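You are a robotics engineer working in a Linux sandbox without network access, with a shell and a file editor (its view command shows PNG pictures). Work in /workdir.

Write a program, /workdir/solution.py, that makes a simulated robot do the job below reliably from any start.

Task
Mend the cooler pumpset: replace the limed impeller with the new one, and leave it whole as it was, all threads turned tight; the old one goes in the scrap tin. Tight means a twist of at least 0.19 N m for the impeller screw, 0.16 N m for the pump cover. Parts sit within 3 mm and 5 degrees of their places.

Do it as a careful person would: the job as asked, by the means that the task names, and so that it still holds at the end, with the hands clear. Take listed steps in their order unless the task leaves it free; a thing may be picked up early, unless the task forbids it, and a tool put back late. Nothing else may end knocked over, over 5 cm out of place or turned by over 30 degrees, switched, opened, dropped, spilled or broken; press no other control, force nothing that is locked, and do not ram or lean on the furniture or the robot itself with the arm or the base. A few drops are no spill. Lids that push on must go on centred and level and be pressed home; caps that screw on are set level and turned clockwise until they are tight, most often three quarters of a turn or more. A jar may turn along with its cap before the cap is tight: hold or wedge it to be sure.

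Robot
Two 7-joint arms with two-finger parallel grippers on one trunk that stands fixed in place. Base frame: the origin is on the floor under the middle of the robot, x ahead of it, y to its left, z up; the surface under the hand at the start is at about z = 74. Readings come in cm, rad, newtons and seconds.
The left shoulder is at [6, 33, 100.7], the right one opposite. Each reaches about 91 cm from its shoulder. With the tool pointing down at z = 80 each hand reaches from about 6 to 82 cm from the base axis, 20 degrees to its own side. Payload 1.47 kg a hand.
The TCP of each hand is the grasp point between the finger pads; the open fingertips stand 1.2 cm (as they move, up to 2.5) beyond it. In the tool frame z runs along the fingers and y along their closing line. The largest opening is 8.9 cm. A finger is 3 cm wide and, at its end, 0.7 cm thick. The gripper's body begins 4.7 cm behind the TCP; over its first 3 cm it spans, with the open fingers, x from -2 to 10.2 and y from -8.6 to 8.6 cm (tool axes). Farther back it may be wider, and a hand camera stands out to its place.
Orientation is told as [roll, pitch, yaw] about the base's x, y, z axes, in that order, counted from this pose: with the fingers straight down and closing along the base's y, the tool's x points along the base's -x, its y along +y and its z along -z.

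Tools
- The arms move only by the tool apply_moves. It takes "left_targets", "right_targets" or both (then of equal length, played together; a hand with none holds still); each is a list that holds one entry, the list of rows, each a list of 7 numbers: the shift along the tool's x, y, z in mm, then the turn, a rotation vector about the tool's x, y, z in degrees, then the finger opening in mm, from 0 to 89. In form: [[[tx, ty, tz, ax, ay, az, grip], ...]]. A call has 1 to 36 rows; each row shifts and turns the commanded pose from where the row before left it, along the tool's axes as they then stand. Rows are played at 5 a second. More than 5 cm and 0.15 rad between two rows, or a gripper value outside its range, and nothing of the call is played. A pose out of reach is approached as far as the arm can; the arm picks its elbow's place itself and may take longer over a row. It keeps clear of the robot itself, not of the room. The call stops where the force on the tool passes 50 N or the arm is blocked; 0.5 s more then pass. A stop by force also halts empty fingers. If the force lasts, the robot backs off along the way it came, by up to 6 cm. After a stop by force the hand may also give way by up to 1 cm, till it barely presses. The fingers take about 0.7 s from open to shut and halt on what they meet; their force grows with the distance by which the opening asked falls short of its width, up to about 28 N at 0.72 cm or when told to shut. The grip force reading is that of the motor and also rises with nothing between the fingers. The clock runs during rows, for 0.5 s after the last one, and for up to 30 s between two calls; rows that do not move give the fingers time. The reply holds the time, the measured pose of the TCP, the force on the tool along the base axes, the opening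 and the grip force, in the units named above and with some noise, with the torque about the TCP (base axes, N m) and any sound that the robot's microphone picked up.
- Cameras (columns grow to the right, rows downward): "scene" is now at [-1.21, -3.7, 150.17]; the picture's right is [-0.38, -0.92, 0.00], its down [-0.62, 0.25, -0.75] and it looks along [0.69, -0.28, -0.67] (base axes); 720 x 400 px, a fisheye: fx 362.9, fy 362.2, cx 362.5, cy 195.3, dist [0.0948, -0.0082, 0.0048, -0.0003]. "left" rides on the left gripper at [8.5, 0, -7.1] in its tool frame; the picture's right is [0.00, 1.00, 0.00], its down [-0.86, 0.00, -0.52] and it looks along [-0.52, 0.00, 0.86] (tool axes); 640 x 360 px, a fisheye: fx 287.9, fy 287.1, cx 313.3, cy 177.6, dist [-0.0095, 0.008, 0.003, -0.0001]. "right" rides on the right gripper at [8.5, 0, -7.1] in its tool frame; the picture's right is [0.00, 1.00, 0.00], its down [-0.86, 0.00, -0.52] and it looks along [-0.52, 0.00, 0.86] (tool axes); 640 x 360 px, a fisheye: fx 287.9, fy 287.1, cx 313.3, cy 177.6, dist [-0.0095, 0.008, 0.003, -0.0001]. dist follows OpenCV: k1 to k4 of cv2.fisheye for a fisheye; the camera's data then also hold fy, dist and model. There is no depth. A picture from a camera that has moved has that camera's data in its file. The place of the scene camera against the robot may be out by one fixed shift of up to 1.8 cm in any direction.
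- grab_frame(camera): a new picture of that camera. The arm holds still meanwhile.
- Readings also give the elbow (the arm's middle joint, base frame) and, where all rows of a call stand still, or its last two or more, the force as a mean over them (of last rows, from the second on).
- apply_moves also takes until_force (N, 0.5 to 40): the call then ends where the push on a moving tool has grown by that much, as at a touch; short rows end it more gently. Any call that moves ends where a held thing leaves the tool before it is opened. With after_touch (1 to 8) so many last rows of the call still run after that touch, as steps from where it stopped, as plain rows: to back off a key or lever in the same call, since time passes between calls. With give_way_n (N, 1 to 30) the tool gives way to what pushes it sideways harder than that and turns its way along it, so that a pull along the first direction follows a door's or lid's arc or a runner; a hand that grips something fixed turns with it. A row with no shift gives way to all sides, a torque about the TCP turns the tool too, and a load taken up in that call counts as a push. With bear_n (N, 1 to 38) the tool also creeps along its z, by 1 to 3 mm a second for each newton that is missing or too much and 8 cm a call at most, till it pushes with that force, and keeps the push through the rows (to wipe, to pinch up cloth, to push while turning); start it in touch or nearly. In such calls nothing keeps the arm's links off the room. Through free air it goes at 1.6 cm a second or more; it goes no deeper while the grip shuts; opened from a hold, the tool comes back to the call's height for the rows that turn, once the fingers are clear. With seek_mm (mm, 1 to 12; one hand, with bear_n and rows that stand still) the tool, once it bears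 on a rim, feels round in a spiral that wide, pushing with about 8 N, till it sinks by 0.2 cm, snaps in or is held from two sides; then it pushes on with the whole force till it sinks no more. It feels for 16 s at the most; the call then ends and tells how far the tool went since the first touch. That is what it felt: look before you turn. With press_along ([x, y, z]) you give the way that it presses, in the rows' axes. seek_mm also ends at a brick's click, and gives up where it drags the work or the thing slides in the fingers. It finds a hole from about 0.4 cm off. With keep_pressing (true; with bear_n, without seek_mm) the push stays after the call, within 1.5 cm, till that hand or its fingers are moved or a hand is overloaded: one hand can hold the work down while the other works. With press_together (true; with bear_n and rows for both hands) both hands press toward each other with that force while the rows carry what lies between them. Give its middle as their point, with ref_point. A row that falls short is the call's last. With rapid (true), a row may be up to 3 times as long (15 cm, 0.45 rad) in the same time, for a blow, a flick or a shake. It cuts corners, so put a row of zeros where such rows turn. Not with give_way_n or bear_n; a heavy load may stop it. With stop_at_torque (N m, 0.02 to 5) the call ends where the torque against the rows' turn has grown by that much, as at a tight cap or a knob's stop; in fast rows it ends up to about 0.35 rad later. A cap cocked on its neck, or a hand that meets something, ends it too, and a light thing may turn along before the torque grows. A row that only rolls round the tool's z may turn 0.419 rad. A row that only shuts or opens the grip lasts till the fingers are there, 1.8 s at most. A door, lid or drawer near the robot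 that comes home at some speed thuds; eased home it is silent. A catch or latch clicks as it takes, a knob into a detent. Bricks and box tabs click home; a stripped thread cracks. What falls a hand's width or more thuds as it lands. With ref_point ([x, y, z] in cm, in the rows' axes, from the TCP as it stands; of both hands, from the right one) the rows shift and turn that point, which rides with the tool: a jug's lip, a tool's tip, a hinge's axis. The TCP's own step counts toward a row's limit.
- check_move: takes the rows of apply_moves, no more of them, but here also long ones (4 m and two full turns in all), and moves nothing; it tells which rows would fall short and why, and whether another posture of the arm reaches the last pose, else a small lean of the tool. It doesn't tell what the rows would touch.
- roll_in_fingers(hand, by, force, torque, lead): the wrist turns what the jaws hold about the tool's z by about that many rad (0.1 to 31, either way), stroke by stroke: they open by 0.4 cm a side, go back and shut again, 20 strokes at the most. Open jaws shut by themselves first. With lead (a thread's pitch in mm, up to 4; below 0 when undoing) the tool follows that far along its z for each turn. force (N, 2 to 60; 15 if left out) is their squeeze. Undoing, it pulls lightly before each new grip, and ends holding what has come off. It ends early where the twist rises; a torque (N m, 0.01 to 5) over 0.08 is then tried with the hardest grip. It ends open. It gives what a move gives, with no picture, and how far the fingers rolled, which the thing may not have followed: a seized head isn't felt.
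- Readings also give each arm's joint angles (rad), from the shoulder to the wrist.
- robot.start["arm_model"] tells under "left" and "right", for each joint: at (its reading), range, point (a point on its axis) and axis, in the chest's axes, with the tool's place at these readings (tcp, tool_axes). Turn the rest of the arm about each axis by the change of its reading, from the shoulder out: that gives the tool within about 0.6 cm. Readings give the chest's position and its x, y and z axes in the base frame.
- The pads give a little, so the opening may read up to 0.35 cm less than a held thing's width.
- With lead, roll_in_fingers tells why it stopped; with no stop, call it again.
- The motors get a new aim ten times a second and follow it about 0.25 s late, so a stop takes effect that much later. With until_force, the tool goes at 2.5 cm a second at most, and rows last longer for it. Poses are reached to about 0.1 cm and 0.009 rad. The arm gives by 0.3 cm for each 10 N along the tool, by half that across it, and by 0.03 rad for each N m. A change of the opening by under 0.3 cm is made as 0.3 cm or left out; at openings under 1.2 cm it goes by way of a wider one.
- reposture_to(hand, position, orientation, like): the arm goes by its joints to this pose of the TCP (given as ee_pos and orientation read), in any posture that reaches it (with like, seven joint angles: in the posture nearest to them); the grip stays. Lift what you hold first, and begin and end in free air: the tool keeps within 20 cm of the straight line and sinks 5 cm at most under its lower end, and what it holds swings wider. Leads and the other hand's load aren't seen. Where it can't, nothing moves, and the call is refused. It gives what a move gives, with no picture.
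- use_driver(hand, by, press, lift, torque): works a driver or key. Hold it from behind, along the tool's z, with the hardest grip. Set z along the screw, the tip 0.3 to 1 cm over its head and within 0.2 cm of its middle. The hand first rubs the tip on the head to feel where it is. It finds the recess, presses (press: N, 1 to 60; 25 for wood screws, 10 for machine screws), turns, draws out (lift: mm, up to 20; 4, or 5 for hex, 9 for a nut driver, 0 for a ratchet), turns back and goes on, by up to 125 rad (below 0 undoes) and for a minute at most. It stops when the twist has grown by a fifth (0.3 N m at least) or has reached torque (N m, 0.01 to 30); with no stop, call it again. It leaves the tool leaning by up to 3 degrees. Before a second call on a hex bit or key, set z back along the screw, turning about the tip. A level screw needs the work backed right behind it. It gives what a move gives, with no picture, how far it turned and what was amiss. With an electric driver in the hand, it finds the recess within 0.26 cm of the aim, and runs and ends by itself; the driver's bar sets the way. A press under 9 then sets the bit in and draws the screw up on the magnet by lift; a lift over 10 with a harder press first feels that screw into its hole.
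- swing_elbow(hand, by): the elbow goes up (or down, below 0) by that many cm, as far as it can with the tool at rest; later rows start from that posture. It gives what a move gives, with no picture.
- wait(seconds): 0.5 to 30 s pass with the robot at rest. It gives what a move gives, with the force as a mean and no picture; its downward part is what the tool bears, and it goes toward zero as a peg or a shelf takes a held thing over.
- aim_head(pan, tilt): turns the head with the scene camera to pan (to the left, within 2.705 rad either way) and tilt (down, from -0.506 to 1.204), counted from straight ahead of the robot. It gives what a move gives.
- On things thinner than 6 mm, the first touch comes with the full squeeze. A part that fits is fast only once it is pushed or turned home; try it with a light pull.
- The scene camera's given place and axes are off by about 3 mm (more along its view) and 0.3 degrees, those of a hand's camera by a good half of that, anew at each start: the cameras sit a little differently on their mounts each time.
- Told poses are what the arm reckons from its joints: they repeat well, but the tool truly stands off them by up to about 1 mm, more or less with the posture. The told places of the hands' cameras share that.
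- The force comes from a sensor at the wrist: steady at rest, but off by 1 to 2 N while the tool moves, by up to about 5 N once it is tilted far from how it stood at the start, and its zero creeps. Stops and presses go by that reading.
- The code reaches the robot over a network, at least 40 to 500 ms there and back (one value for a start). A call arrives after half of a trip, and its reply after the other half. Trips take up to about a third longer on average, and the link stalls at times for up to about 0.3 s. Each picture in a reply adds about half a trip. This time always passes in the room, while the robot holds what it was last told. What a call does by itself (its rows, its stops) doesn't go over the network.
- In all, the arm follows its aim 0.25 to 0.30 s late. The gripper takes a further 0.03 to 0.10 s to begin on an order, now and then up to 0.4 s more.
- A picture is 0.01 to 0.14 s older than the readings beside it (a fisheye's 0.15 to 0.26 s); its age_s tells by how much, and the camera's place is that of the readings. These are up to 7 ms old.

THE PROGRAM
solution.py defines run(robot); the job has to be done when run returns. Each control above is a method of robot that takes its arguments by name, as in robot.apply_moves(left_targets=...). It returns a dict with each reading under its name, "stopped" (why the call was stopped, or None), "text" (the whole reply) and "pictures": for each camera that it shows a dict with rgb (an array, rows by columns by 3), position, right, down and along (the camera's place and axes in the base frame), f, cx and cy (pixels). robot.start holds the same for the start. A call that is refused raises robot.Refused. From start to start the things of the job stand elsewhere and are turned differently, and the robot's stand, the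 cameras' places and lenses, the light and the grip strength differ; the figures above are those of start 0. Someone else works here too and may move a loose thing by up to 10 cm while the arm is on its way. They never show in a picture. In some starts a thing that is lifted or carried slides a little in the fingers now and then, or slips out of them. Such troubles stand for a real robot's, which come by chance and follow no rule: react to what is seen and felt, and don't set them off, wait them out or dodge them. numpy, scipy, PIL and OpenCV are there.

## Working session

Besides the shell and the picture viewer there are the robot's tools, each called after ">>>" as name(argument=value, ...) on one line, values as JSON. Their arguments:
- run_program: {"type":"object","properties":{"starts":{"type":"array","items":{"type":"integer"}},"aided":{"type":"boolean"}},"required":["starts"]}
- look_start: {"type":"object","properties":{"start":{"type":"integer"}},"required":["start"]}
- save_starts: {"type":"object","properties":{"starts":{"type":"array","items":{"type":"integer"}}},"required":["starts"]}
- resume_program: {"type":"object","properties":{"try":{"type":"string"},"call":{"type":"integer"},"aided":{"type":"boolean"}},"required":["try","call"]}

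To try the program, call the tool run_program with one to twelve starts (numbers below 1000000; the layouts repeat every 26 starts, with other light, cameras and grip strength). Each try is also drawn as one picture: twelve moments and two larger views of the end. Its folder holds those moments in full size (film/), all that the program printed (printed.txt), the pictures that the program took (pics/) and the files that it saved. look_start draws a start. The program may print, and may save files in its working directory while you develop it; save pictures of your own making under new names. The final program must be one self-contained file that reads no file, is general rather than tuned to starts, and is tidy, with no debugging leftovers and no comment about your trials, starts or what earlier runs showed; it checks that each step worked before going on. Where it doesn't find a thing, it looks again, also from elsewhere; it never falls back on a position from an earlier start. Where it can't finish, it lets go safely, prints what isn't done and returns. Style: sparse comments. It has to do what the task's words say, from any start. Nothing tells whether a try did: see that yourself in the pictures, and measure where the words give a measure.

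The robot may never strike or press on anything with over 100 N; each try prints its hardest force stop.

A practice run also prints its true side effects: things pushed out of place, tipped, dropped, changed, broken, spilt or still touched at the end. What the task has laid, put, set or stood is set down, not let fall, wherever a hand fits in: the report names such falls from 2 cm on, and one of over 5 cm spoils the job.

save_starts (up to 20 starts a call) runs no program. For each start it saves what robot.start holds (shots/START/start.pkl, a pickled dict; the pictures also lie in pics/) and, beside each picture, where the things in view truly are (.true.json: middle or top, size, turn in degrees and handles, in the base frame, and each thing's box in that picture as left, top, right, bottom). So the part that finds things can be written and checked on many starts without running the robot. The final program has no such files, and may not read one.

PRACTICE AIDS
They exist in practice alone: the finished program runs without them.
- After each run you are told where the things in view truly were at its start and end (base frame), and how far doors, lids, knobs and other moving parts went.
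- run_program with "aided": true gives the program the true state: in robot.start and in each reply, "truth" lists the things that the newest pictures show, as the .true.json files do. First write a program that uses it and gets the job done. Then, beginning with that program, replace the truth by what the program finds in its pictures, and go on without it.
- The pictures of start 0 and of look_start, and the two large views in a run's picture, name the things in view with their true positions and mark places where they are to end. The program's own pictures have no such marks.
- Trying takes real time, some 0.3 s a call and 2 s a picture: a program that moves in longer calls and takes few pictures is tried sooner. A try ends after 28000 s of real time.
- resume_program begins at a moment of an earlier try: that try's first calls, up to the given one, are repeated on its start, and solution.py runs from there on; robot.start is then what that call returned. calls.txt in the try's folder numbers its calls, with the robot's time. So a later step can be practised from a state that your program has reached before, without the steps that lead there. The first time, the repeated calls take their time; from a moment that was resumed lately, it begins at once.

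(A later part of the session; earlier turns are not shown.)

```bash
cd /workdir && cat src/c_job.py
```

```text
class Job:
    def __init__(self, robot):
        self.link = Link(robot)
        self.left, self.right = Arm(self.link, 'left'), Arm(self.link, 'right')
        self.parts = make_parts()
        self.strainer, self.cover, self.old, self.new, self.screw, self.driver, self.tin = self.parts
        self.fitted = [self.old, self.screw, self.cover, self.strainer]
        self.pump = None
        self.holster, self.flats = None, 0.0
        self.worker = self.busy = None

    # Room

    def seat(self, part):
        return self.pump + part.seat * UP

    def pump_top(self):
        return self.pump[2] + max([17.7] + [part.seat + part.height for part in self.fitted])

    def obstacles(self, but=None):
        """Upright cylinders as rows of x, y, radius, top."""
        pump, block = self.pump[:2], self.holster[:2]
        spout = unit(block - pump)
        things = [(*pump, 4.7, self.pump_top()), (*pump + 5 * spout, 2.8, TABLE + 12.5)]
        things += [(*pump + along * spout, 7.3, TABLE + 2.3) for along in (-3, 3)]
        if but is not self.driver:
            things += [(*block + along * spout, 3.2, TABLE + 5.0) for along in (0, -3, -6)]
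        for part in self.parts:
            if part is not but and part not in self.fitted and part.at is not None:
                things.append((*part.at[:2], part.radius, part.at[2] + part.height))
        return np.array(things)

    def room(self, pose, opening, but=None):
        """The least gap between the hand and anything else."""
        half = opening / 2
        side = [(-0.8, half + 0.3, 1.8, 0.7), (0.8, half + 0.3, 1.8, 0.7), (0, half + 0.7, -1.0, 1.6),
                (0, half + 1.9, -4.5, 2.2), (0, 2.5, -10.0, 4.0)]
        balls = np.array([(x, s * y, z, r) for x, y, z, r in side for s in (-1, 1)]
                         + [(0, 0, -16, 4.8), (0, 0, -24, 6.0), (8.5, 0, -7.0, 2.6), (5, 0, -10, 2.2)])
        centres, things = pose.to_base(balls[:, :3]), self.obstacles(but)
        level = np.linalg.norm(centres[:, None, :2] - things[:, :2], axis=-1) - things[:, 2]
        above = centres[:, None, 2] - things[:, 3]
        gaps = np.where((level > 0) & (above > 0), np.hypot(level, above), np.maximum(level, above)).min(1)
        return float(min((gaps - balls[:, 3]).min(), centres[-2, 2] - TABLE - 2.6))

    def free_spot(self, arms):
        spots = grid(((34, 58), (-40, 40)), 2.0, TABLE)
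        things = self.obstacles()
        gaps = (np.linalg.norm(spots[:, None, :2] - things[:, :2], axis=-1) - things[:, 2]).min(1)
        far = np.max([np.linalg.norm(spots[:, :2] - arm.shoulder[:2], axis=1) for arm in arms], 0)
        near = np.min([np.linalg.norm(spots[:, :2] - arm.shoulder[:2], axis=1) for arm in arms], 0)
        cost = (np.linalg.norm(spots - self.pump, axis=1) + 10 * np.maximum(10.5 - gaps, 0)
                + 20 * np.maximum(far - 63, 0) + 20 * np.maximum(42 - near, 0) + np.maximum(50 - near, 0))
        return spots[np.argmin(cost)]

    def travel(self, arm, goal, step=4.0):
        """Up, over whatever lies near the way, and down to the goal."""
        if self.busy not in (None, arm):
            self.park(self.busy)
        if arm.twisted or arm.read('joint angles')[1] < -0.5 and arm.z > 105:
            arm.unwind(self.parking(arm))
        self.busy = arm
        here, things = arm.aim, self.obstacles(arm.load)
        way = np.linspace(here.p[:2], goal.p[:2], 20)
        near = np.linalg.norm(way[:, None] - things[:, :2], axis=-1).min(0) < things[:, 2] + 10
        low, end = here.beyond(arm.hang)[2], goal.beyond(arm.hang)[2]
        height = max(things[near, 3].max(initial=TABLE) + 1.5, end)
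        moves = []
        if low < height - 0.1:
            here = arm.within_reach(here.raised(height - low))
            moves += [here, None]
        over = arm.within_reach(goal.raised(height - end))
        # Near its highest yaw the arm swings its elbow out, and would twist round if it passed close by the shoulder.
        first, last = (min(pose.yaw, arm.yaws(pose.p)[1] - 60) for pose in (here, over))
        if min(apart(here.p, arm.shoulder), apart(over.p, arm.shoulder)) > 54:
            first, last = here.yaw, over.yaw
        spare = 8.0 * np.linalg.norm(over.p - here.p) / step + 10
        first = np.clip(first, last - spare, last + spare)
        if abs(first - here.yaw) > 1:
            moves.append(replace(here, yaw=first))
        moves.append(replace(over, yaw=last))
        moves.append(over)
        if height > end + 0.1:
            moves += [arm.within_reach(goal.raised(min(1.0, height - end))), arm.within_reach(goal)]
        arm.go(*moves, None, step=step)

    def parking(self, arm):
        p = np.array([55.0, 54.0 * arm.side, 102.0])
        return Pose(p, np.mean(arm.yaws(p)))

    def park(self, arm):
        self.busy = None
        pose = self.parking(arm)
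        low, high = arm.yaws(pose.p)
        self.travel(arm, replace(pose, yaw=np.clip(arm.aim.yaw, low + 30, high - 60)))
        self.busy = None

    # Looking

    def overview(self, pan=0.0):
        """Three views of the bench, with both hands drawn back."""
        for arm in (self.left, self.right):
            p = np.array([36.0, 36.0 * arm.side, 111.0])
            arm.unwind(Pose(p, arm.bearing(p) + 30 * arm.side, np.array([-12.0 * arm.side, -12, 0])))
        self.link.call('aim_head', pan=pan, tilt=0.9)
        return [View(self.link.picture('scene')), self.left.view(), self.right.view()]

    def survey(self):
        views = self.overview()
        wanted = {self.strainer: TABLE + self.strainer.seat, self.driver: TABLE + 0.76,
                  self.new: TABLE, self.tin: TABLE}
        for part, z in wanted.items():
            at, score = part.fit(views, BENCH, z)
            log('survey', part.name, at, score)
            if score < 0.3:
                raise Trouble(f'the {part.name} is not to be seen')
            part.at = at
        self.pump = self.strainer.at - self.strainer.seat * UP
        self.holster = self.driver.at.copy()
        self.worker = self.left if self.pump[1] > 2.0 else self.right

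    def sight(self, arm, part):
        """Looks at the part from close by; returns whether it is still about where it was thought to be."""
        view = arm.view()
        at, score = part.fit([view], around(part.at, 12.0), part.at[2])
        log('sight', part.name, at, score)
        if score < 0.4:
            raise Trouble(f'the {part.name} is not where it was')
        moved, part.at = apart(at, part.at), at
        if part is self.driver:
            turn = np.exp(1j * np.linspace(0, 2 * np.pi, 72, endpoint=False))
            rim = np.multiply.outer([1.65, 1.75, 1.85, 1.95], np.stack([turn.real, turn.imag, 0 * turn.real], -1))
            yellow = view.sample(view.mask('yellow'), at + 8.6 * UP + rim).mean(0)
            self.flats = np.degrees(np.angle(-yellow @ turn ** 4)) / 4 - 5
            log('flats', self.flats, abs(yellow @ turn ** 4) / 72)
        return moved < 2.5

    # Picking up and putting down

    def grip_pose(self, part, yaw, pitch=0.0):
        closing = np.array([-np.sin(np.radians(yaw)), np.cos(np.radians(yaw)), 0])
        return Pose(part.at, yaw, -pitch * closing).placing(2.5, part.at + (part.grip - 2.5) * UP)

    def plan_grip(self, arm, part, turn):
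        """The best grip and its cost; with a turn, the hand stands upright and has room to turn by so much."""
        low, high = arm.yaws(part.at)
        yaws = np.arange(low - 15, high - turn - 44, 15)
        if part is self.driver:
            yaws = np.arange(low - 15 + (self.flats - low + 15) % 90, high - turn + 16, 90)
        options = []
        for pitch in [0] if turn else [0, 8, -8, 16, -16, 24, -24, 32, -32]:
            for yaw in yaws:
                poses = [self.grip_pose(part, yaw + some, pitch) for some in np.arange(0, turn + 1, 45)]
                if arm.stretch(poses[0].raised(2.5)) <= arm.REACH:
                    room = min(self.room(pose, part.width + 2.0, part) for pose in poses)
                    cost = abs(pitch) / 16 + 2 * max(2.5 - room, 0) + abs(yaw + turn - high + 60) / 600
                    options.append((cost, poses[0]))
        return min(options, key=lambda option: option[0], default=(np.inf, None))

    def centre(self, arm, part, pose):
        """Grips twice, a quarter turn apart, which centres a loose part in the hand and the hand on a fast one."""
        moves = []
        for turn in (90, 0):
            arm.go(*moves, 0.0)
            if not arm.holds(part.width):
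                arm.go(part.width + 2.0)
                raise Trouble(f'the fingers missed the {part.name}')
            closing = pose.axes[:, 1]
            pose = replace(pose, p=pose.p + closing * ((arm.pose.p - pose.p) @ closing), yaw=pose.yaw + turn)
            moves = [part.width + 1.4, replace(arm.aim, yaw=pose.yaw), pose, None]
        return pose

    def take(self, arm, part, centred=True):
        turn = 90 if centred else 0
        for _ in range(4):
            cost, pose = self.plan_grip(arm, part, turn)
            log('plan', part.name, cost, pose)
            if cost > 5:
                raise Trouble(f'there is no room to grip the {part.name}')
            arm.opening = part.width + 2.2
            self.travel(arm, pose.raised(6.0))
            before = part.at
            if self.sight(arm, part):
                break
        else:
            raise Trouble(f'the {part.name} does not stay in its place')
        pose = replace(pose, p=pose.p + part.at - before)
        if part is self.driver:
            pose.yaw += (self.flats - pose.yaw + 45) % 90 - 45
        arm.go(pose.raised(2.5), step=2.0)
        if arm.lower(pose, force=5.0, step=0.5) > 0.3:
            raise Trouble(f'the fingers met something above the {part.name}')
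        if centred:
            pose = self.centre(arm, part, pose)
        else:
            arm.go(0.0)
            if not arm.holds(part.width):
                raise Trouble(f'the fingers missed the {part.name}')
        self.hold(arm, part)
        return pose

    def hold(self, arm, part):
        arm.load, arm.hang, part.at = part, part.grip, None

    def put(self, arm, spot, attitude, step=3.5):
        part = arm.load
        low, high = arm.yaws(spot)
        pose = attitude.at_yaw(np.clip(attitude.yaw, low, high - 60)).placing(2.5, spot + (part.grip - 2.5) * UP)
        self.travel(arm, pose.raised(1.0), step=step)
        gap = arm.lower(pose, force=2.5, step=0.2, past=0.5)
        log('put', part.name, spot, gap)
        if gap > 0.8:
            raise Trouble(f'the {part.name} does not come down on the bench')
        part.at = spot
        arm.go(part.width + 1.6, arm.within_reach(arm.aim.raised(part.height - part.grip + 4.0)), step=2.0)

    def put_aside(self, arm, arms=None, step=3.5):
        spot = self.free_spot(arms or [arm])
        self.put(arm, spot, Pose(spot, arm.aim.yaw), step)

    # Work on the pump

    def over_seat(self, part, height=0.0, below_top_yaw=0.0):
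        yaw = self.worker.yaws(self.pump)[1] - below_top_yaw
        return Pose(self.seat(part) + (part.grip + height) * UP, yaw)

    def feel_top(self, part):
        """How far the part stands proud of its seat, felt with the shut fingertips."""
        arm = self.worker
        pose = Pose(self.seat(part) + (part.height + 2.44) * UP, arm.aim.yaw)
        arm.go(pose.raised(0.9), None, 0.0, step=2.0)
        proud = arm.lower(pose, force=2.0, step=0.12, past=0.8)
        arm.go(pose.raised(proud + 0.6))
        log('top', part.name, proud)
        return proud

    def regrip(self, part, height, angle, width=None):
        """Takes a new hold of a threaded part for a stroke by the angle; returns how high the part stands."""
        arm = self.worker
        pose = self.over_seat(part, height, 0 if angle > 0 else 300)
        if part is self.screw:
            lifted = replace(arm.aim, p=pose.p + 0.3 * UP)
            arm.go(1.35, lifted, replace(lifted, yaw=pose.yaw), None)
            height += self.pinch(arm, pose)
            log('screw height', height)
        else:
            arm.go(width or part.width + 1.0, replace(arm.aim, yaw=pose.yaw), pose, None, 0.0, step=1.5)
        return height

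    def pinch(self, arm, pose):
        """Sets the fingertips down on the screw's flange and shuts them on its low head."""
        gap = arm.lower(pose, force=2.0, step=0.08, past=0.35, short=0.3)
        arm.go(arm.aim.raised(-0.05), 0.0)
        return gap

    def stroke(self, angle, pitch, **options):
        """Turns what is held along its thread, clockwise if the angle is positive."""
        arm, start = self.worker, self.worker.aim
        stopped = arm.go(replace(start.raised(-pitch * angle / 360), yaw=start.yaw - angle), empty=True, **options)
        return start.yaw - arm.pose.yaw, stopped

    def is_free(self, part):
        arm = self.worker
        if not arm.holds(part.width):
            return False
        arm.go(arm.aim.raised(0.22), None, None, empty=True)
        if arm.read('force')[2] < -2.2 or not arm.holds(part.width):
            return False
        return not arm.go(arm.aim.raised(0.3), step=0.1, until_force=2.5) and arm.holds(part.width)

    def unscrew(self, part, turns, pitch, undone):
        height = undone / 360 * pitch
        for _ in range(int(2 * turns) + 2):
            height = self.regrip(part, height, -1)
            turned = -self.stroke(-300, pitch)[0] * self.worker.holds(part.width)
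            undone, height = undone + turned, min(height + turned / 360 * pitch, turns * pitch)
            if undone > 360 * turns - 200 and self.is_free(part):
                return
        raise Trouble(f'the {part.name} does not come undone')

    def insert(self, part, rest, lead):
        """Lowers the held part until it stands `rest` above its seat, from `lead` higher."""
        arm, pose = self.worker, self.over_seat(part, rest)
        self.travel(arm, pose.raised(lead + 0.8), step=3.5)
        arm.go(pose.raised(lead), None)
        gap = arm.lower(pose, force=2.5, step=0.08 * max(lead, 1), past=0.3)
        log('insert', part.name, gap)
        if gap > 0.25:
            arm.go(None, None, None, bear_n=5, seek_mm=3)
            gap = arm.z - pose.p[2]
            log('seek', gap)
        if gap > 0.25:
            raise Trouble(f'the {part.name} does not go into its place')
        self.fitted.append(part)

    def remove_strainer(self):
        arm, part = self.worker, self.strainer
        arm.opening = part.width + 2.6
        self.travel(arm, self.over_seat(part, 3.5, 90))
        self.sight(arm, part)
        self.pump = part.at - part.seat * UP
        self.pump[2] += self.feel_top(part)
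        arm.go(part.width + 2.0)
        pose = self.over_seat(part, 0, 90)
        if arm.lower(pose, force=5.0, step=0.5) > 0.3:
            raise Trouble('the fingers met something above the strainer')
        for _ in range(3):
            found = self.centre(arm, part, pose)
            self.pump[:2] = found.p[:2]
            log('pump', self.pump)
            if apart(found.p, pose.p) < 0.2:
                break
            pose = self.over_seat(part, 0, 90)
            arm.go(part.width + 1.4, replace(arm.aim, yaw=pose.yaw), pose, None)
        self.hold(arm, part)
        arm.go(arm.within_reach(found.raised(3.3)), step=0.3)
        self.fitted.remove(part)
        self.put_aside(arm)

    def remove_cover(self):
        arm, part = self.worker, self.cover
        arm.opening = 6.8
        self.travel(arm, self.over_seat(part, 2.0, 300))
        self.regrip(part, -2.2, -1, width=6.8)
        undone = -self.stroke(-300, 0.3)[0]
        arm.go(6.8, arm.aim.raised(2.2), step=1.5)
        self.unscrew(part, 2.0, 0.3, undone)
        self.hold(arm, part)
        arm.go(self.over_seat(part, 4.5), step=1.0)
        self.fitted.remove(part)
        self.put_aside(arm)

    def drive(self, angle, **options):
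        arm, part = self.right, self.driver
        home = self.take(arm, part)
        self.holster = home.beyond(part.grip)
        arm.go(arm.within_reach(home.raised(5.2)), step=1.0)
        tip = self.seat(self.screw) + (self.screw.height + 0.6) * UP
        pose = arm.within_reach(Pose(tip + part.grip * UP, arm.yaws(tip)[1]), 63.5)
        self.travel(arm, pose)
        arm.go(pose, None)
        reply = self.link.call('use_driver', hand=arm.name, by=np.radians(angle), press=10, lift=4, **options)
        arm.resync()
        arm.check_load()
        log('tip', arm.pose.beyond(part.grip) - self.seat(self.screw))
        self.travel(arm, home.raised(6.5))
        arm.go(home.raised(5.2), None, step=1.0)
        gap = arm.lower(home, force=6.0, step=0.3, past=0.7)
        log('holster', gap)
        if gap > 0.5:
            arm.go(None, None, None, bear_n=5, seek_mm=4)
            if arm.lower(replace(home, p=np.append(arm.aim.p[:2], home.p[2])), force=4.0, step=0.3, past=0.3) > 0.5:
                raise Trouble('the screwdriver does not go back into its block')
        part.at = self.holster.copy()
        arm.go(part.width + 2.0, arm.within_reach(home.raised(5.5)), step=2.0)
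        return reply

    def loosen_screw(self):
        self.drive(-140)

    def remove_impeller(self):
        arm = self.worker
        arm.opening = 2.0
        self.travel(arm, self.over_seat(self.screw, 1.8, 300))
        self.unscrew(self.screw, 6.3, 0.08, 100)
        pose = self.over_seat(self.old)
        arm.lower(replace(self.over_seat(self.screw, 0.5), yaw=arm.aim.yaw), force=2.0, step=0.08, past=0.1)
        arm.go(3.0)
        pose.yaw = arm.aim.yaw
        arm.lower(pose, force=4.0, step=0.5)
        arm.go(0.0)
        if not arm.holds(self.old.width):
            raise Trouble('the fingers missed the limed impeller')
        self.hold(arm, self.old)
        if arm.go(pose.raised(3.3), step=0.25, until_force=10):
            raise Trouble('the limed impeller does not come off')
        self.fitted.clear()
        self.put_aside(arm, [self.left, self.right], step=2.0)

    def fit_impeller(self):
        arm, part = self.worker, self.new
        if self.plan_grip(arm, part, 90)[0] > 2:
            other = min((self.left, self.right), key=lambda one: self.plan_grip(one, part, 0)[0] + (one is not arm))
            pose = self.take(other, part, centred=False)
            self.put(other, self.free_spot([arm, other]), pose)
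        self.take(arm, part)
        self.insert(part, 0.0, 3.1)
        arm.go(3.0)

    def fit_screw(self):
        arm, part = self.worker, self.screw
        cost, pose = self.plan_grip(arm, self.old, 90)
        arm.opening = 2.2
        self.travel(arm, pose.raised(6.0))
        stood = self.old.at
        self.sight(arm, self.old)
        if apart(stood, self.old.at) < 0.4:
            self.old.at = stood
        pose = replace(pose, p=self.old.at + (part.seat - self.old.seat + part.grip) * UP)
        arm.go(pose.raised(1.5), step=2.0)
        arm.lower(pose.raised(0.08), force=3.0, step=0.3)
        pose.yaw += 90
        arm.go(0.9, 2.2, replace(arm.aim, yaw=pose.yaw), 0.9, 1.35, pose.raised(0.25), None)
        log('pinch', self.pinch(arm, pose))
        if not arm.holds(part.width):
            raise Trouble('the fingers missed the screw')
        self.hold(arm, part)
        arm.go(pose.raised(1.8), step=0.5)
        self.insert(part, 0.5, 0.9)
        arm.go(arm.aim.raised(-0.05))
        arm.load, done, height = None, 0.0, 0.5
        for _ in range(12):
            turned, stopped = self.stroke(300, 0.08, stop_at_torque=0.08)
            done += turned
            if stopped and done > 360 * 5.5 or done > 360 * 6.6:
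                break
            height = self.regrip(part, max(height - 0.08 * turned / 360, 0), 1)
        arm.go(2.0)
        self.feel_top(part)

    def tighten_screw(self):
        self.drive(720, torque=0.38)

    def fit_cover(self):
        arm, part = self.worker, self.cover
        self.take(arm, part)
        self.insert(part, 0.6, 1.4)
        done = 0.0
        for _ in range(6):
            if done:
                self.regrip(part, max(0.6 - 0.3 * done / 360, 0), 1)
            turned, stopped = self.stroke(300, 0.3, stop_at_torque=0.2)
            done += turned
            if stopped:
                arm.go(replace(arm.aim, yaw=arm.aim.yaw - 6), None, None, roll=2.0)
                log('twist', arm.read('torque'), done)
                if arm.read('torque')[2] > 0.25:
                    break
        arm.go(4.5)
        self.feel_top(part)

    def fit_strainer(self):
        arm, part = self.worker, self.strainer
        self.take(arm, part)
        self.insert(part, 0.15, 4.0)
        pose = arm.aim
        arm.go(pose.raised(-3.6), step=0.2, until_force=32)
        arm.go(pose, 4.5, step=0.5)
        self.feel_top(part)

    def scrap_old(self):
        arm = min((self.left, self.right), key=lambda one: apart(one.shoulder, self.tin.at))
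        self.take(arm, self.old, centred=False)
        for _ in range(3):
            spot = self.tin.at + 0.4 * UP
            pose = Pose(spot + self.old.grip * UP, np.clip(arm.aim.yaw, *arm.yaws(spot)))
            self.travel(arm, pose.raised(13.0))
            if self.sight(arm, self.tin):
                break
        spot = self.tin.at + 0.4 * UP
        self.put(arm, spot, arm.within_reach(replace(pose, p=spot + self.old.grip * UP)))
        self.travel(arm, pose.raised(9.0))
        self.sight(arm, self.old)
        self.park(arm)


def run(robot):
    job = Job(robot)
    steps = [job.survey, job.remove_strainer, job.remove_cover, job.loosen_screw, job.remove_impeller,
             job.fit_impeller, job.fit_screw, job.tighten_screw, job.fit_cover, job.fit_strainer, job.scrap_old]
    for step in steps:
        log('STEP', step.__name__)
        step()
```

```bash
cd /workdir && ls runs | tail -30 && ls runs/019_start0 runs/019_start0/film && cat mock.py | head -120 && cat lg.py slides.py
```

```text
013_start0
014_start0
015_start0
016_start0
017_start1
017_start4
018_start0
018_start10
018_start12
018_start13
018_start16
018_start17
018_start19
018_start2
018_start21
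018_start4
018_start8
018_start9
019_start0
019_start12
019_start13
019_start16
019_start17
019_start19
019_start21
019_start23
019_start4
019_start6
019_start8
019_start9
runs/019_start0:
calls.txt
film
film.png
log.txt
pics
printed.txt
solution.py

runs/019_start0/film:
00_0s.png
01_19s.png
02_46s.png
03_76s.png
04_104s.png
05_163s.png
06_196s.png
07_248s.png
08_308s.png
09_386s.png
10_499s.png
11_586s.png
import pickle,json,sys,io,contextlib
src=''.join(open('src/'+f).read() for f in ['a_vision.py','b_arm.py','c_job.py'])
exec(src)
VERB=len(sys.argv)>1
def log(*a):
    if VERB: print('  >>',*a)
np.set_printoptions(precision=2,suppress=True)
class Refused(Exception): pass
class Mock:
    Refused=Refused
    def __init__(s,d):
        s.d=d; s.t=0; s.p={};s.R={};s.yaw={};s.w={}; s.worst=0; s.j7=0; s.n=0; s.pics=0
        for h in('left','right'):
            s.p[h]=np.array(d[h+'_ee_pos']); s.R[h]=Rotation.from_euler('xyz',d[h+'_orientation']).as_matrix()*[-1,1,-1]; s.yaw[h]=0; s.w[h]=8.88
        s.start=s.rep(); s.start['pictures']=d['pictures']; s.want=0
    def j(s,h):
        sd=1 if h=='left' else -1
        az=np.degrees(np.arctan2(s.p[h][1]-33*sd,s.p[h][0]-6))
        return np.radians(sd*(s.yaw[h]-az))-np.pi
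    def rep(s):
        r={'stopped':None,'text':'','clock':s.t}
        for h in('left','right'):
            r[h+'_ee_pos']=list(s.p[h]); r[h+'_orientation']=list(Rotation.from_matrix(s.R[h]*[-1,1,-1]).as_euler('xyz')); r[h+'_grip_width']=s.w[h]
            r[h+'_joint angles']=[0,(np.hypot(s.p[h][0]-6,abs(s.p[h][1])-33)-47)/20,0,0,0,0,s.j(h)]; r[h+'_torque']=[0,0,0.4]; r[h+'_force']=[0,0,0]
        return r
    def apply_moves(s,**kw):
        s.n+=1
        for h in('left','right'):
            if h+'_targets' not in kw: continue
            rows=kw[h+'_targets'][0]; assert 1<=len(rows)<=36
            for r in rows:
                a=np.radians(r[3:6]); lim=0.419 if np.hypot(*a[:2])<1e-6 and np.linalg.norm(r[:3])<3 else 0.15
                assert np.linalg.norm(r[:3])<=50 and np.linalg.norm(a)<=lim and 0<=r[6]<=89,r
                s.p[h]=s.p[h]+s.R[h]@np.array(r[:3])/10; s.R[h]=s.R[h]@Rotation.from_rotvec(a).as_matrix()
                y=np.degrees(np.arctan2(-s.R[h][0,1],s.R[h][1,1])); s.yaw[h]=y+360*round((s.yaw[h]-y)/360)
                s.w[h]=r[6]/10 if r[6]>0 else s.want
                arm=getattr(JOB,h); z=s.R[h][:,2]; b=arm.shoulder-(s.p[h]-24.7*z)
                s.worst=max(s.worst,np.linalg.norm(b-7.6*unit(b-z*(b@z)))); s.j7=max(s.j7,abs(s.j(h)))
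            if VERB: print(h[0],len(rows),s.p[h],round(s.yaw[h]),'tilt %.1f'%np.degrees(np.arccos(-s.R[h][2,2].clip(-1,1))),round(s.w[h],2),{k:v for k,v in kw.items() if 'targets' not in k})
        s.t+=0.2*len(rows)+0.8
        r=s.rep()
        return r
    def reposture_to(s,hand,position,orientation,like):
        s.p[hand]=np.array(position); s.R[hand]=Rotation.from_euler('xyz',orientation).as_matrix()*[-1,1,-1]; y=np.degrees(orientation[2]); sd=1 if hand=='left' else -1; w=np.degrees(np.arctan2(position[1]-33*sd,position[0]-6))+sd*np.degrees(like[6]+np.pi); s.yaw[hand]=y+360*round((w-y)/360); s.t+=3; return s.rep()
    def aim_head(s,**k): return s.rep()
    def grab_frame(s,camera): s.pics+=1; return {'pictures':s.d['pictures']}
    def use_driver(s,**k): s.t+=25; return dict(s.rep(),turned=k['by'],stopped='the twist has grown' if k['by']>0 else None)
Arm.holds=lambda s,w:True
Arm.check_load=lambda s:None
View.__init__=lambda *a:None
View.mask=lambda *a:None
View.sample=lambda s,m,p:-np.real(np.exp(1j*np.linspace(0,2*np.pi,72,endpoint=False))**4)[None]
def fit(self,views,area,z):
    if self.at is not None: return self.at.copy(),0.9
    return np.array([*TR[self.name][:2],z]),0.9
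Part.fit=fit
ji=Job.__init__
def init(self,r):
    global JOB; JOB=self; ji(self,r)
Job.__init__=init
for s in ([int(sys.argv[1])] if VERB else range(26)):
    d=pickle.load(open(f'shots/{s}/start.pkl','rb'))
    T={}
    for c in ['scene','left','right']:
        for t in json.load(open(f'shots/{s}/pics/000_{c}.true.json'))['things']: T[t['name']]=t
    c=np.array(T['pump strainer']['centre'])
    TR={'strainer':c,'new impeller':T['new impeller']['centre'],'screwdriver':c+[4,-27,0],'scrap tin':T['kpump scrap']['top']}
    M=Mock(d)
    try: run(M); e=''
    except Trouble as t: e=t
    print(s,'t %.0f calls %d pics %d stretch %.2f j7 %.2f'%(M.t,M.n,M.pics,M.worst,M.j7),e)
import sys,re
f=sys.argv[1]; L=open(f'runs/{f}/log.txt').read().split('Traceback')[0].split('\n')
a=sys.argv[2] if len(sys.argv)>2 else '-20'; n=int(sys.argv[3]) if len(sys.argv)>3 else 999
i=len(L)+int(a) if a.startswith('-') else next(k for k,l in enumerate(L) if (l.startswith(a+' ') if a.isdigit() else a in l))
for l in L[max(i,0):i+n]:
    if re.match(r'\s+T (leaflet|oil can)',l): continue
    l=re.sub(r' +',' ',l).replace("'",'').replace('stopped in row','@').replace(' (right hand)','').replace(' (left hand)','').replace('until_force','uf').replace('stubby screwdriver','drv').replace(', ',' ')
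    if 'J' not in sys.argv: l=re.sub(r' J( -?\d\.\d){7}','',l)
    print(l[:260])
import re,glob,sys
import numpy as np
for f in sorted(glob.glob(f'runs/{sys.argv[1]}_*/log.txt')):
    last={}; w=9; call=''
    for l in open(f):
        m=re.match(r'(\d+) t(\S+) (\w) (\S+).*? w (\S+)',l)
        if m:
            w=float(m.group(5)); call=m.group(1)+' '+m.group(4); 
            if 'left the tool' in l or 'thud' in l: print(f[5:-8],call,'LOST',l[l.index(' w '):][:8], 'thud' in l)
            if last.get('w') is not None and abs(w-last['w'])>0.25: last={}
            last['w']=w; continue
        m=re.match(r'\s+T (.*?) \[.* tilt (\S+) yaw \S+ rel \[(.*)\]',l)
        if m:
            n=m.group(1); r=np.array(m.group(3).split(),float); t=int(m.group(2))
            if n in last and 0.5<w<3.4 and np.linalg.norm(r-last[n][0])>0.22 and abs(w-{'pump strainer':2.8,'pump cover':2.96,'stubby screwdriver':3.3,'impeller screw':.88}.get(n,1.85))<.15:
                print(f[5:-8],call,n,last[n][0],'->',r,'tilt',last[n][1],t,'w',w)
            last[n]=(r,t)
```

View /workdir/start0/pics/000_scene.png

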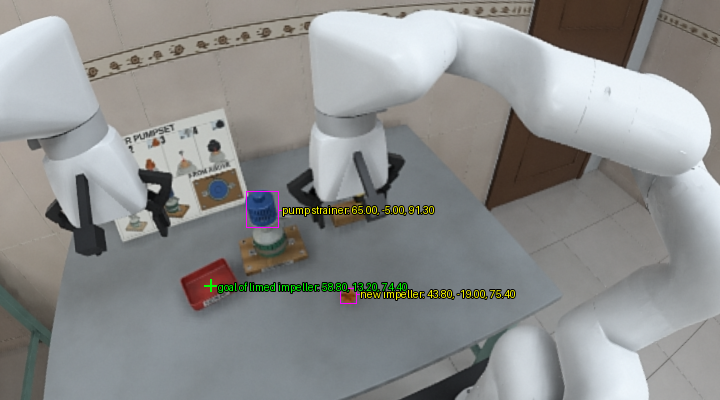

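```bash
cd /workdir && python3 lg.py 019_start0 1 150 | cut -c1-170
```

```text
1 t1.9 L reposture_to [35.97 36.04 111.0] [-16.9 -2.4 36.2] F [0.0 -0.2 0.2] Tz 0.01 w 8.88 
 T new impeller [43.8 -19.0 75.4] tilt 0 yaw -116.0 
 T pump cover [65.0 -5.0 90.6] tilt 0 yaw -90.0 
 T pump strainer [65.0 -5.0 91.3] tilt 0 yaw -90.0 
2 t4.1 R reposture_to [36.03 -35.99 110.97] [ 16.7 -2.7 -36.1] F [0.1 1.8 0.0] Tz -0.05 w 8.88 
3 t5.5 R aim_head {pan: 0.0 tilt: 0.9} [36.05 -35.98 111.0] [ 16.6 -2.7 -36.1] F [0.2 1.7 0.1] Tz -0.05 w 8.88 
4 grab_frame {camera: scene}
5 grab_frame {camera: left}
6 grab_frame {camera: right}
 >> survey strainer [64.93 -5.17 87.5 ] 0.86
 >> survey screwdriver [ 68.55 -31.93 74.76] 0.81
 >> survey new impeller [ 44.1 -18.83 74. ] 0.62
 >> survey scrap tin [58.25 12.5 74. ] 0.74
 >> STEP remove_strainer
7 t12.7 R reposture_to [54.98 -54.02 102.02] [ -0.2 -0.2 157. ] F [0.0 0.1 0.2] Tz 0.0 w 8.88 
 T drv [69.0 -31.6 79.5] tilt 83 yaw 90.0 
8 t16.6 R r16 [65.11 -5.21 99.4] [ 0. -0.2 -95. ] F [0.0 0.0 0.0] Tz 0.01 w 5.4 
 T scrap tin [58.8 13.2 75.6] tilt 0 yaw -75.0 
9 grab_frame {camera: right}
 >> sight strainer [64.95 -5.1 87.5 ] 0.96
10 t18.8 R r3 [65.04 -5.12 98.3] [ -0.1 -0.3 -95.1] F [-0.1 0.1 0.1] Tz 0.0 w 0.0 
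11 t21.4 R r14 {uf: 2.0} [65.1 -5.13 97.55] [ -0.1 -0.3 -95.1] F [-0.3 -0.2 0.5] Tz 0.0 w 0.0 @ 9: TOUCH
12 t22.2 R r1 [65.03 -5.05 98.1] [ -0.1 -0.3 -95.1] F [0.1 0.1 -0.2] Tz -0.01 w 0.0 
 >> top strainer 0.01
13 t23.5 R r1 [65.02 -5.09 98.12] [ -0.1 0.2 -94.6] F [0.0 0.3 0.0] Tz 0.0 w 4.84 
14 t25.0 R r4 {uf: 5.0} [64.95 -5.07 96.15] [ -0.1 0.2 -94.6] F [-0.2 0.1 0.1] Tz 0.0 w 4.84 
15 t26.6 R r1 [64.98 -5.03 96.25] [ 0.4 0.3 -94.6] F [-0.2 2.5 2.2] Tz -0.02 w 2.8 
16 t29.5 R r8 [64.99 -5.0 96.21] [ 0.3 -0.1 -4.6] F [0.9 2.3 0.0] Tz -0.02 w 2.8 
 >> pump [64.98 -5. 74.01]
17 t32.6 R r12 [64.98 -4.95 99.4] [ 0.1 -0.1 -4.6] F [0.0 0.1 -0.4] Tz -0.01 w 2.8 heard: pop
 T pump strainer [65.0 -4.9 94.5] tilt 0 yaw -90.0 rel [-0.01 0.04 4.9 ]
18 t37.3 R r20 [46.07 -2.02 83.65] [ 0.2 0. -52.1] F [0.0 0.2 -0.3] Tz 0.0 w 2.8 
 T pump strainer [46.1 -2.0 78.7] tilt 0 yaw -138.0 rel [-0. 0.02 4.95]
19 t39.3 R r8 {uf: 2.5} [46.09 -2.0 82.72] [ 0.2 0. -52.1] F [0.0 -0.1 0.4] Tz 0.0 w 2.8 @ 7: TOUCH
 T pump strainer [46.1 -2.0 77.8] tilt 0 yaw -137.0 rel [-0.01 -0.01 4.92]
 >> put strainer [46. -2. 74.] 0.07
20 t40.8 R r3 [46.07 -2.02 85.68] [ 0.2 0. -52.1] F [-0.1 -0.1 0.0] Tz -0.01 w 4.35 
 >> STEP remove_cover
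21 t46.3 R r24 [64.96 -4.97 95.55] [-0.4 0.1 55.6] F [-0.1 0.0 -0.1] Tz 0.0 w 6.76 
22 t49.6 R r7 [64.99 -5.02 91.4] [ 0. -0.2 55.5] F [-0.1 0.1 -0.1] Tz 0.01 w 5.56 
23 t52.9 R r13 [64.97 -4.98 91.64] [ 0. -0.1 -4.5] F [-0.3 0.2 -0.4] Tz 0.0 w 5.56 
 T pump cover [65.0 -5.0 90.9] tilt 0 yaw -150.0 rel [-0.03 -0.02 0.74]
24 t54.4 R r3 [65.0 -4.98 93.85] [ 0. -0.1 -4.5] F [-0.3 0.0 -0.2] Tz 0.0 w 6.76 
25 t59.2 R r17 [65.05 -4.93 93.83] [ 0. -0.1 55.3] F [-0.4 0.2 0.4] Tz -0.03 w 3.0 
26 t62.5 R r13 [65.04 -5.0 94.07] [ 0. -0.2 -4.4] F [-0.1 1.1 0.0] Tz -0.04 w 3.0 
 T pump cover [65.0 -5.0 91.1] tilt 0 yaw 150.0 rel [ 0.05 -0. 2.97]
27 t63.8 R r3 [65.04 -5.0 94.07] [ 0. -0.2 -4.4] F [0.0 0.8 -4.8] Tz 0.04 w 3.0 
28 t69.6 R r17 [64.95 -5.02 94.07] [-0.1 0.1 55.2] F [0.3 -0.4 0.0] Tz -0.01 w 2.95 
29 t73.1 R r13 [64.97 -5.02 94.22] [ 0.1 0.3 -4.5] F [-0.6 0.8 -0.6] Tz 0.01 w 2.95 
 T pump cover [65.0 -5.0 91.3] tilt 0 yaw 91.0 rel [-0.04 0.02 2.92]
30 t74.4 R r3 [65.01 -5.02 94.55] [-0.1 -0.1 -4.6] F [0.0 0.1 -0.4] Tz 0.0 w 2.95 
 T pump cover [65.0 -5.0 91.6] tilt 1 yaw 91.0 rel [0.02 0.03 2.95]
31 t75.7 R r3 {uf: 2.5} [65.0 -5.03 94.77] [-0.1 -0.1 -4.6] F [-0.2 0.0 -0.5] Tz -0.01 w 2.95 
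 T pump cover [65.0 -5.0 91.8] tilt 1 yaw 91.0 rel [0.01 0.04 2.97]
32 t77.1 R r4 [64.95 -5.01 98.02] [-0.1 0. -4.6] F [0.0 0.1 -0.3] Tz 0.0 w 2.95 
 T pump cover [65.0 -5.0 95.1] tilt 1 yaw 91.0 rel [-0.05 0.02 2.92]
33 t82.0 R r21 [53.99 -25.98 79.82] [ 0. -0.1 -81.5] F [-0.2 0.1 -0.3] Tz 0.01 w 2.95 
 T pump cover [54.0 -26.0 76.9] tilt 1 yaw 14.0 rel [-0.02 0.01 2.92]
34 t84.0 R r8 {uf: 2.5} [54.04 -25.98 78.89] [ 0. -0.1 -81.5] F [-0.1 0.2 -0.1] Tz 0.0 w 2.95 @ 7: TOUCH
 T pump cover [54.1 -26.0 76.0] tilt 1 yaw 14.0 rel [-0.02 0.06 2.89]
 >> put cover [ 54. -26. 74.] 0.09
35 t85.7 R r3 [54.02 -26.02 81.86] [ 0.1 -0.1 -81.5] F [0.1 0.0 -0.3] Tz -0.01 w 4.56 
 T pump cover [54.0 -26.0 75.9] tilt 0 yaw 14.0 rel [ 0.03 -0.03 5.96]
 >> STEP loosen_screw
 >> plan screwdriver 0.0 Pose(p=array([ 68.55 -31.93 81.95]) yaw=np.float64(-180.0) tilt=array([ 0. -0. 0.]))
36 t89.6 R r16 [68.56 -32.01 87.98] [ 0.1 0.2 179.8] F [0.0 0.2 -0.2] Tz -0.01 w 5.47 
37 grab_frame {camera: right}
 >> sight screwdriver [ 68.9 -31.85 74.76] 0.86
 >> flats 0.51 0.07
38 t91.0 R r2 [68.88 -31.83 84.48] [ 0.1 0.2 -179.7] F [0.0 0.2 0.2] Tz 0.0 w 5.47 
39 t92.9 R r6 {uf: 5.0} [68.92 -31.87 81.93] [ 0.1 0.1 -179.7] F [0.1 0.3 0.0] Tz 0.0 w 5.47 
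40 t94.2 R r1 [68.93 -31.88 81.95] [ 0.1 0.2 -179.7] F [0.1 0.1 0.3] Tz -0.01 w 3.12 
 T drv [69.0 -31.6 79.5] tilt 84 yaw 91.0 rel [ 0.06 -0.28 2.45]
41 t97.5 R r8 [68.91 -31.85 81.93] [ 0. 0. -89.3] F [0.0 0.3 0.0] Tz 0.0 w 3.44 
 T drv [69.0 -31.6 79.5] tilt 83 yaw 81.0 rel [0.25 0.09 2.43]
42 t99.4 R r6 [68.91 -31.87 87.15] [ 0. 0. -89.3] F [0.0 0.3 -1.0] Tz -0.01 w 3.44 
 T drv [69.0 -31.6 84.8] tilt 83 yaw 81.0 rel [0.27 0.09 2.35]
43 t103.9 R r19 [64.99 -5.05 100.06] [ 0.1 0.1 -4.7] F [-0.1 0.4 -0.7] Tz 0.0 w 3.44 
 T drv [64.7 -5.0 97.7] tilt 83 yaw 165.0 rel [0.29 0.02 2.36]
44 t105.0 R r2 [64.99 -5.04 100.09] [ 0.1 0.1 -4.7] F [0.0 0.3 -0.8] Tz 0.0 w 3.44 
 T drv [64.7 -4.9 97.7] tilt 83 yaw 165.0 rel [0.3 0.11 2.39]
45 t133.2 R use_driver {by: -2.44 press: 10 lift: 4} [64.77 -4.95 99.32] [ 0.8 1.2 -132.8] F [-0.1 0.4 -0.9] Tz 0.0 w 3.4 turned: -2.426
 T drv [65.1 -4.8 96.9] tilt 81 yaw 34.0 rel [0.28 0.11 2.43]
 >> tip [-0.04 0.09 1.52]
46 t136.9 R r15 [68.85 -31.91 88.31] [ -0.3 0.2 -89.7] F [0.0 0.3 -0.8] Tz 0.0 w 3.4 
 T drv [68.9 -31.6 85.9] tilt 83 yaw 83.0 rel [0.3 0.07 2.41]
47 t138.2 R r3 [68.88 -31.88 87.13] [ -0.3 0.2 -89.8] F [-0.1 0.2 -0.7] Tz 0.0 w 3.4 
 T drv [68.9 -31.6 84.7] tilt 83 yaw 83.0 rel [0.27 0.04 2.43]
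48 t143.0 R r20 {uf: 6.0} [68.89 -31.88 81.95] [ 0.2 0.1 -89.7] F [-0.1 0.0 0.7] Tz 0.0 w 3.4 @ 20: TOUCH
 T drv [69.0 -31.6 79.5] tilt 83 yaw 80.0 rel [0.28 0.1 2.45]
 >> holster 0.0
49 t144.7 R r4 [68.85 -31.79 87.49] [ 0.3 0.1 -89.7] F [-0.1 0.4 -0.1] Tz -0.02 w 5.19 
 >> STEP remove_impeller
50 t150.2 R r24 [64.94 -5.0 96.05] [ 0. -0.1 55.5] F [0.0 0.4 0.1] Tz 0.0 w 2.0 
51 t151.8 R r4 [64.97 -5.0 94.6] [ 0. -0.1 55.5] F [0.1 0.3 -0.1] Tz 0.0 w 1.32 
52 t154.0 R r9 {uf: 2.0} [64.95 -4.99 94.36] [ 0. 0. 55.5] F [-0.2 0.2 0.8] Tz -0.01 w 1.32 @ 7: TOUCH
53 t155.3 R r2 [64.98 -5.0 94.35] [ 0. -0.1 55.4] F [0.4 -0.3 2.5] Tz -0.01 w 0.88 
 >> screw height 0.07
54 t158.6 R r13 [64.97 -4.98 94.4] [ 0.2 0. -4.5] F [0.8 0.0 0.6] Tz -0.02 w 0.88 
55 t162.6 R r16 [64.97 -5.02 94.78] [ 0.1 -0.3 55.5] F [-0.1 0.3 0.1] Tz -0.01 w 1.36 
56 t165.2 R r9 {uf: 2.0} [64.97 -5.06 94.39] [ 0.1 -0.2 55.6] F [-0.3 0.0 0.9] Tz -0.01 w 1.36 @ 9: TOUCH
57 t166.4 R r2 [64.98 -5.06 94.4] [ 0. -0.3 55.6] F [0.5 0.3 2.5] Tz -0.01 w 0.88 
 >> screw height 0.1
58 t169.7 R r13 [64.97 -4.99 94.48] [ 0. 0. -4.6] F [-0.3 0.7 0.6] Tz 0.01 w 0.88 
59 t173.8 R r16 [64.96 -4.99 94.82] [ 0.1 0. 55.2] F [0.0 0.2 0.1] Tz -0.01 w 1.36 
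60 t176.3 R r9 {uf: 2.0} [64.97 -5.02 94.47] [ 0.1 0. 55.4] F [-0.3 0.3 0.8] Tz -0.01 w 1.36 @ 9: TOUCH
61 t177.6 R r2 [65.0 -5.03 94.47] [ 0.1 -0.1 55.4] F [0.4 0.2 2.5] Tz -0.01 w 0.88 
 >> screw height 0.18
62 t180.8 R r13 [64.96 -4.99 94.55] [ 0. 0. -4.3] F [0.1 0.4 0.4] Tz -0.01 w 0.88 
63 t184.7 R r16 [64.93 -5.04 94.84] [ 0.1 -0.1 55.4] F [-0.1 0.3 0.3] Tz 0.0 w 1.36 
64 t187.2 R r9 {uf: 2.0} [64.95 -5.02 94.53] [ 0.1 -0.1 55.5] F [-0.3 0.1 1.0] Tz 0.0 w 1.32 @ 9: TOUCH
65 t188.4 R r2 [64.96 -5.01 94.54] [ 0.1 -0.2 55.6] F [0.1 0.3 2.7] Tz 0.0 w 0.88 
 >> screw height 0.24
66 t191.7 R r13 [64.95 -4.97 94.61] [-0.2 0. -4.5] F [-0.3 0.1 0.8] Tz -0.01 w 0.88 
67 t195.8 R r16 [65.01 -4.99 94.94] [ 0.1 0.1 55.3] F [-0.3 0.3 0.2] Tz 0.0 w 1.36 
68 t198.3 R r9 {uf: 2.0} [64.97 -4.99 94.6] [ 0.1 0.1 55.4] F [-0.3 0.3 0.9] Tz 0.0 w 1.36 @ 9: TOUCH
69 t199.6 R r2 [64.99 -5.0 94.61] [ 0. 0. 55.4] F [0.2 0.0 2.4] Tz 0.0 w 0.88 
 >> screw height 0.31
70 t202.8 R r13 [64.98 -4.95 94.67] [-0.1 -0.1 -4.4] F [-0.3 0.9 0.0] Tz -0.02 w 0.88 
71 t206.9 R r16 [65.0 -5.03 95.05] [ 0. -0.1 55.4] F [-0.1 0.3 0.2] Tz 0.0 w 1.36 
72 t209.5 R r9 {uf: 2.0} [64.99 -5.03 94.66] [ 0.1 -0.1 55.5] F [-0.3 0.0 1.0] Tz -0.01 w 1.36 @ 9: TOUCH
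73 t210.7 R r2 [64.99 -5.01 94.68] [ 0. -0.1 55.5] F [-0.5 0.4 2.9] Tz 0.0 w 0.88 
 >> screw height 0.37
74 t214.0 R r13 [64.98 -4.98 94.75] [-0.2 0. -4.4] F [-0.5 0.0 0.5] Tz -0.01 w 0.88 
75 t218.1 R r16 [64.96 -5.04 95.09] [ 0.1 0. 55.5] F [-0.1 0.4 0.3] Tz -0.01 w 1.32 
76 t220.5 R r9 {uf: 2.0} [64.98 -5.03 94.73] [ 0.1 0. 55.6] F [-0.2 0.2 0.8] Tz 0.0 w 1.36 @ 9: TOUCH
77 t226.3 R r2 [64.99 -5.01 94.74] [ 0.1 -0.1 55.6] F [0.2 0.6 2.7] Tz 0.0 w 0.88 
 >> screw height 0.44
78 t229.6 R r13 [64.97 -5.01 94.83] [ 0.1 -0.1 -4.4] F [-0.2 0.8 0.3] Tz -0.01 w 0.88 
79 t230.9 R r3 [64.96 -5.04 95.02] [ 0.1 -0.1 -4.7] F [-0.1 0.3 0.0] Tz -0.01 w 0.88 
80 t232.2 R r3 {uf: 2.5} [64.96 -4.99 95.33] [ 0.1 -0.1 -4.6] F [-0.1 0.2 0.1] Tz -0.01 w 0.88 
81 t234.3 R r8 {uf: 2.0} [64.96 -4.97 94.82] [ 0.1 -0.1 -4.6] F [0.0 0.7 0.4] Tz 0.0 w 0.88 @ 8: TOUCH
82 t235.6 R r1 [64.96 -4.97 94.82] [ 0.1 -0.1 -4.6] F [0.0 0.3 0.3] Tz 0.0 w 3.0 
83 t237.1 R r4 {uf: 4.0} [64.95 -5.02 93.03] [ 0.1 -0.1 -4.7] F [0.0 0.3 0.3] Tz 0.0 w 3.0 
84 t238.2 R r1 [64.95 -5.02 93.05] [ 0.1 -0.1 -4.7] F [-0.2 0.6 0.5] Tz 0.0 w 1.88 
85 t241.7 R r14 {uf: 10} [64.98 -5.02 96.45] [ 0.1 -0.1 -4.7] F [-0.1 0.5 -0.1] Tz -0.01 w 1.88 
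86 t247.6 R r26 [49.94 -12.05 79.23] [ -0.3 -0.1 -64.1] F [0.1 0.4 0.2] Tz -0.01 w 1.88 
87 t249.9 R r8 {uf: 2.5} [49.99 -12.03 78.12] [ -0.3 -0.1 -64.6] F [-0.2 0.2 0.7] Tz -0.01 w 1.88 @ 8: TOUCH
 >> put limed impeller [ 50. -12. 74.] -0.03
88 t251.4 R r3 [49.93 -12.11 80.74] [ -0.3 -0.1 -64.6] F [0.0 0.2 0.1] Tz 0.0 w 3.49 
 >> STEP fit_impeller
 >> plan new impeller 0.0 Pose(p=array([ 44.1  -18.83 78.15]) yaw=np.float64(-159.6020936533759) tilt=array([ 0. -0. 0.]))
89 t254.9 R r14 [44.04 -18.86 84.16] [ 0. 0.2 -159.6] F [0.0 0.3 0.2] Tz 0.0 w 4.0 
 T new impeller [42.7 -13.8 75.4] tilt 0 yaw -116.0 
90 grab_frame {camera: right}
 T impeller screw [50.0 -12.1 76.5] tilt 0 yaw -70.0 
 T limed impeller [50.0 -12.1 75.4] tilt 0 yaw -150.0 
 >> sight new impeller [ 42.65 -13.78 74. ] 0.63
```

```bash
cd /workdir && python3 slides.py 019; python3 slides.py 018; cat runs/019_start0/printed.txt
```

```text
019_start0 202 r18 pump strainer [0.04 0.06 4.93] -> [ 0.11 -0.04  4.67] tilt 0 0 w 2.76
019_start12 102 r8 new impeller [-0.18 -0.    2.69] -> [0.02 0.04 2.8 ] tilt 0 0 w 1.79
019_start12 171 r8 pump cover [-0.67 -0.05  2.9 ] -> [-0.02 -0.01  2.92] tilt 0 0 w 2.96
019_start12 196 r18 pump strainer [-0.02  0.03  4.91] -> [ 0.12 -0.04  4.65] tilt 0 0 w 2.8
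019_start12 208 r12 LOST  w 0.0 J True
019_start13 95 r28 LOST  w 0.0 J False
019_start16 47 use_driver stubby screwdriver [0.33 0.1  2.44] -> [0.04 0.11 2.26] tilt 88 84 w 3.36
019_start16 48 r22 stubby screwdriver [0.04 0.11 2.26] -> [ 0.22 -0.05  2.  ] tilt 84 84 w 3.31
019_start17 44 r8 stubby screwdriver [ 0.28 -0.42  2.32] -> [0.61 0.14 2.52] tilt 82 83 w 3.37
019_start17 49 r18 stubby screwdriver [0.59 0.1  2.47] -> [ 0.8  -0.    2.16] tilt 86 82 w 3.32
019_start19 51 r20 stubby screwdriver [0.29 0.04 2.4 ] -> [0.08 0.08 3.35] tilt 83 83 w 3.34
019_start23 44 r8 stubby screwdriver [ 0.37 -0.4   2.44] -> [0.48 0.16 2.48] tilt 84 83 w 3.36
019_start23 48 use_driver stubby screwdriver [0.39 0.16 2.42] -> [0.64 0.03 1.92] tilt 83 83 w 3.33
019_start23 100 r28 LOST  w 0.0 J True
019_start4 18 r20 LOST  w 0.0 J True
019_start6 95 r8 new impeller [-0.28 -0.04  2.68] -> [ 0.03 -0.08  2.72] tilt 0 0 w 1.77
019_start8 202 r18 pump strainer [-0.06 -0.04  4.87] -> [ 0.03 -0.02  4.62] tilt 0 0 w 2.76
019_start9 44 r8 stubby screwdriver [ 0.35 -0.27  2.4 ] -> [0.46 0.09 2.33] tilt 82 83 w 3.36
019_start9 48 use_driver stubby screwdriver [0.55 0.06 2.39] -> [0.65 0.08 2.17] tilt 85 82 w 3.33
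019_start9 100 r8 new impeller [0.05 0.09 2.66] -> [-0.04 -0.12  2.69] tilt 0 0 w 1.89
019_start9 169 r8 pump cover [-0.01  0.14  2.83] -> [-0.08 -0.12  2.85] tilt 0 0 w 3.01
019_start9 175 r13 pump cover [ 0.04 -0.08  2.85] -> [ 0.09 -0.07  3.1 ] tilt 0 0 w 3.01
019_start9 177 r13 pump cover [ 0.09 -0.07  3.1 ] -> [-0.1   0.06  3.06] tilt 0 0 w 2.88
019_start9 192 r19 pump strainer [-0.05  0.08  4.85] -> [ 0.08 -0.1   4.83] tilt 0 1 w 2.8
```

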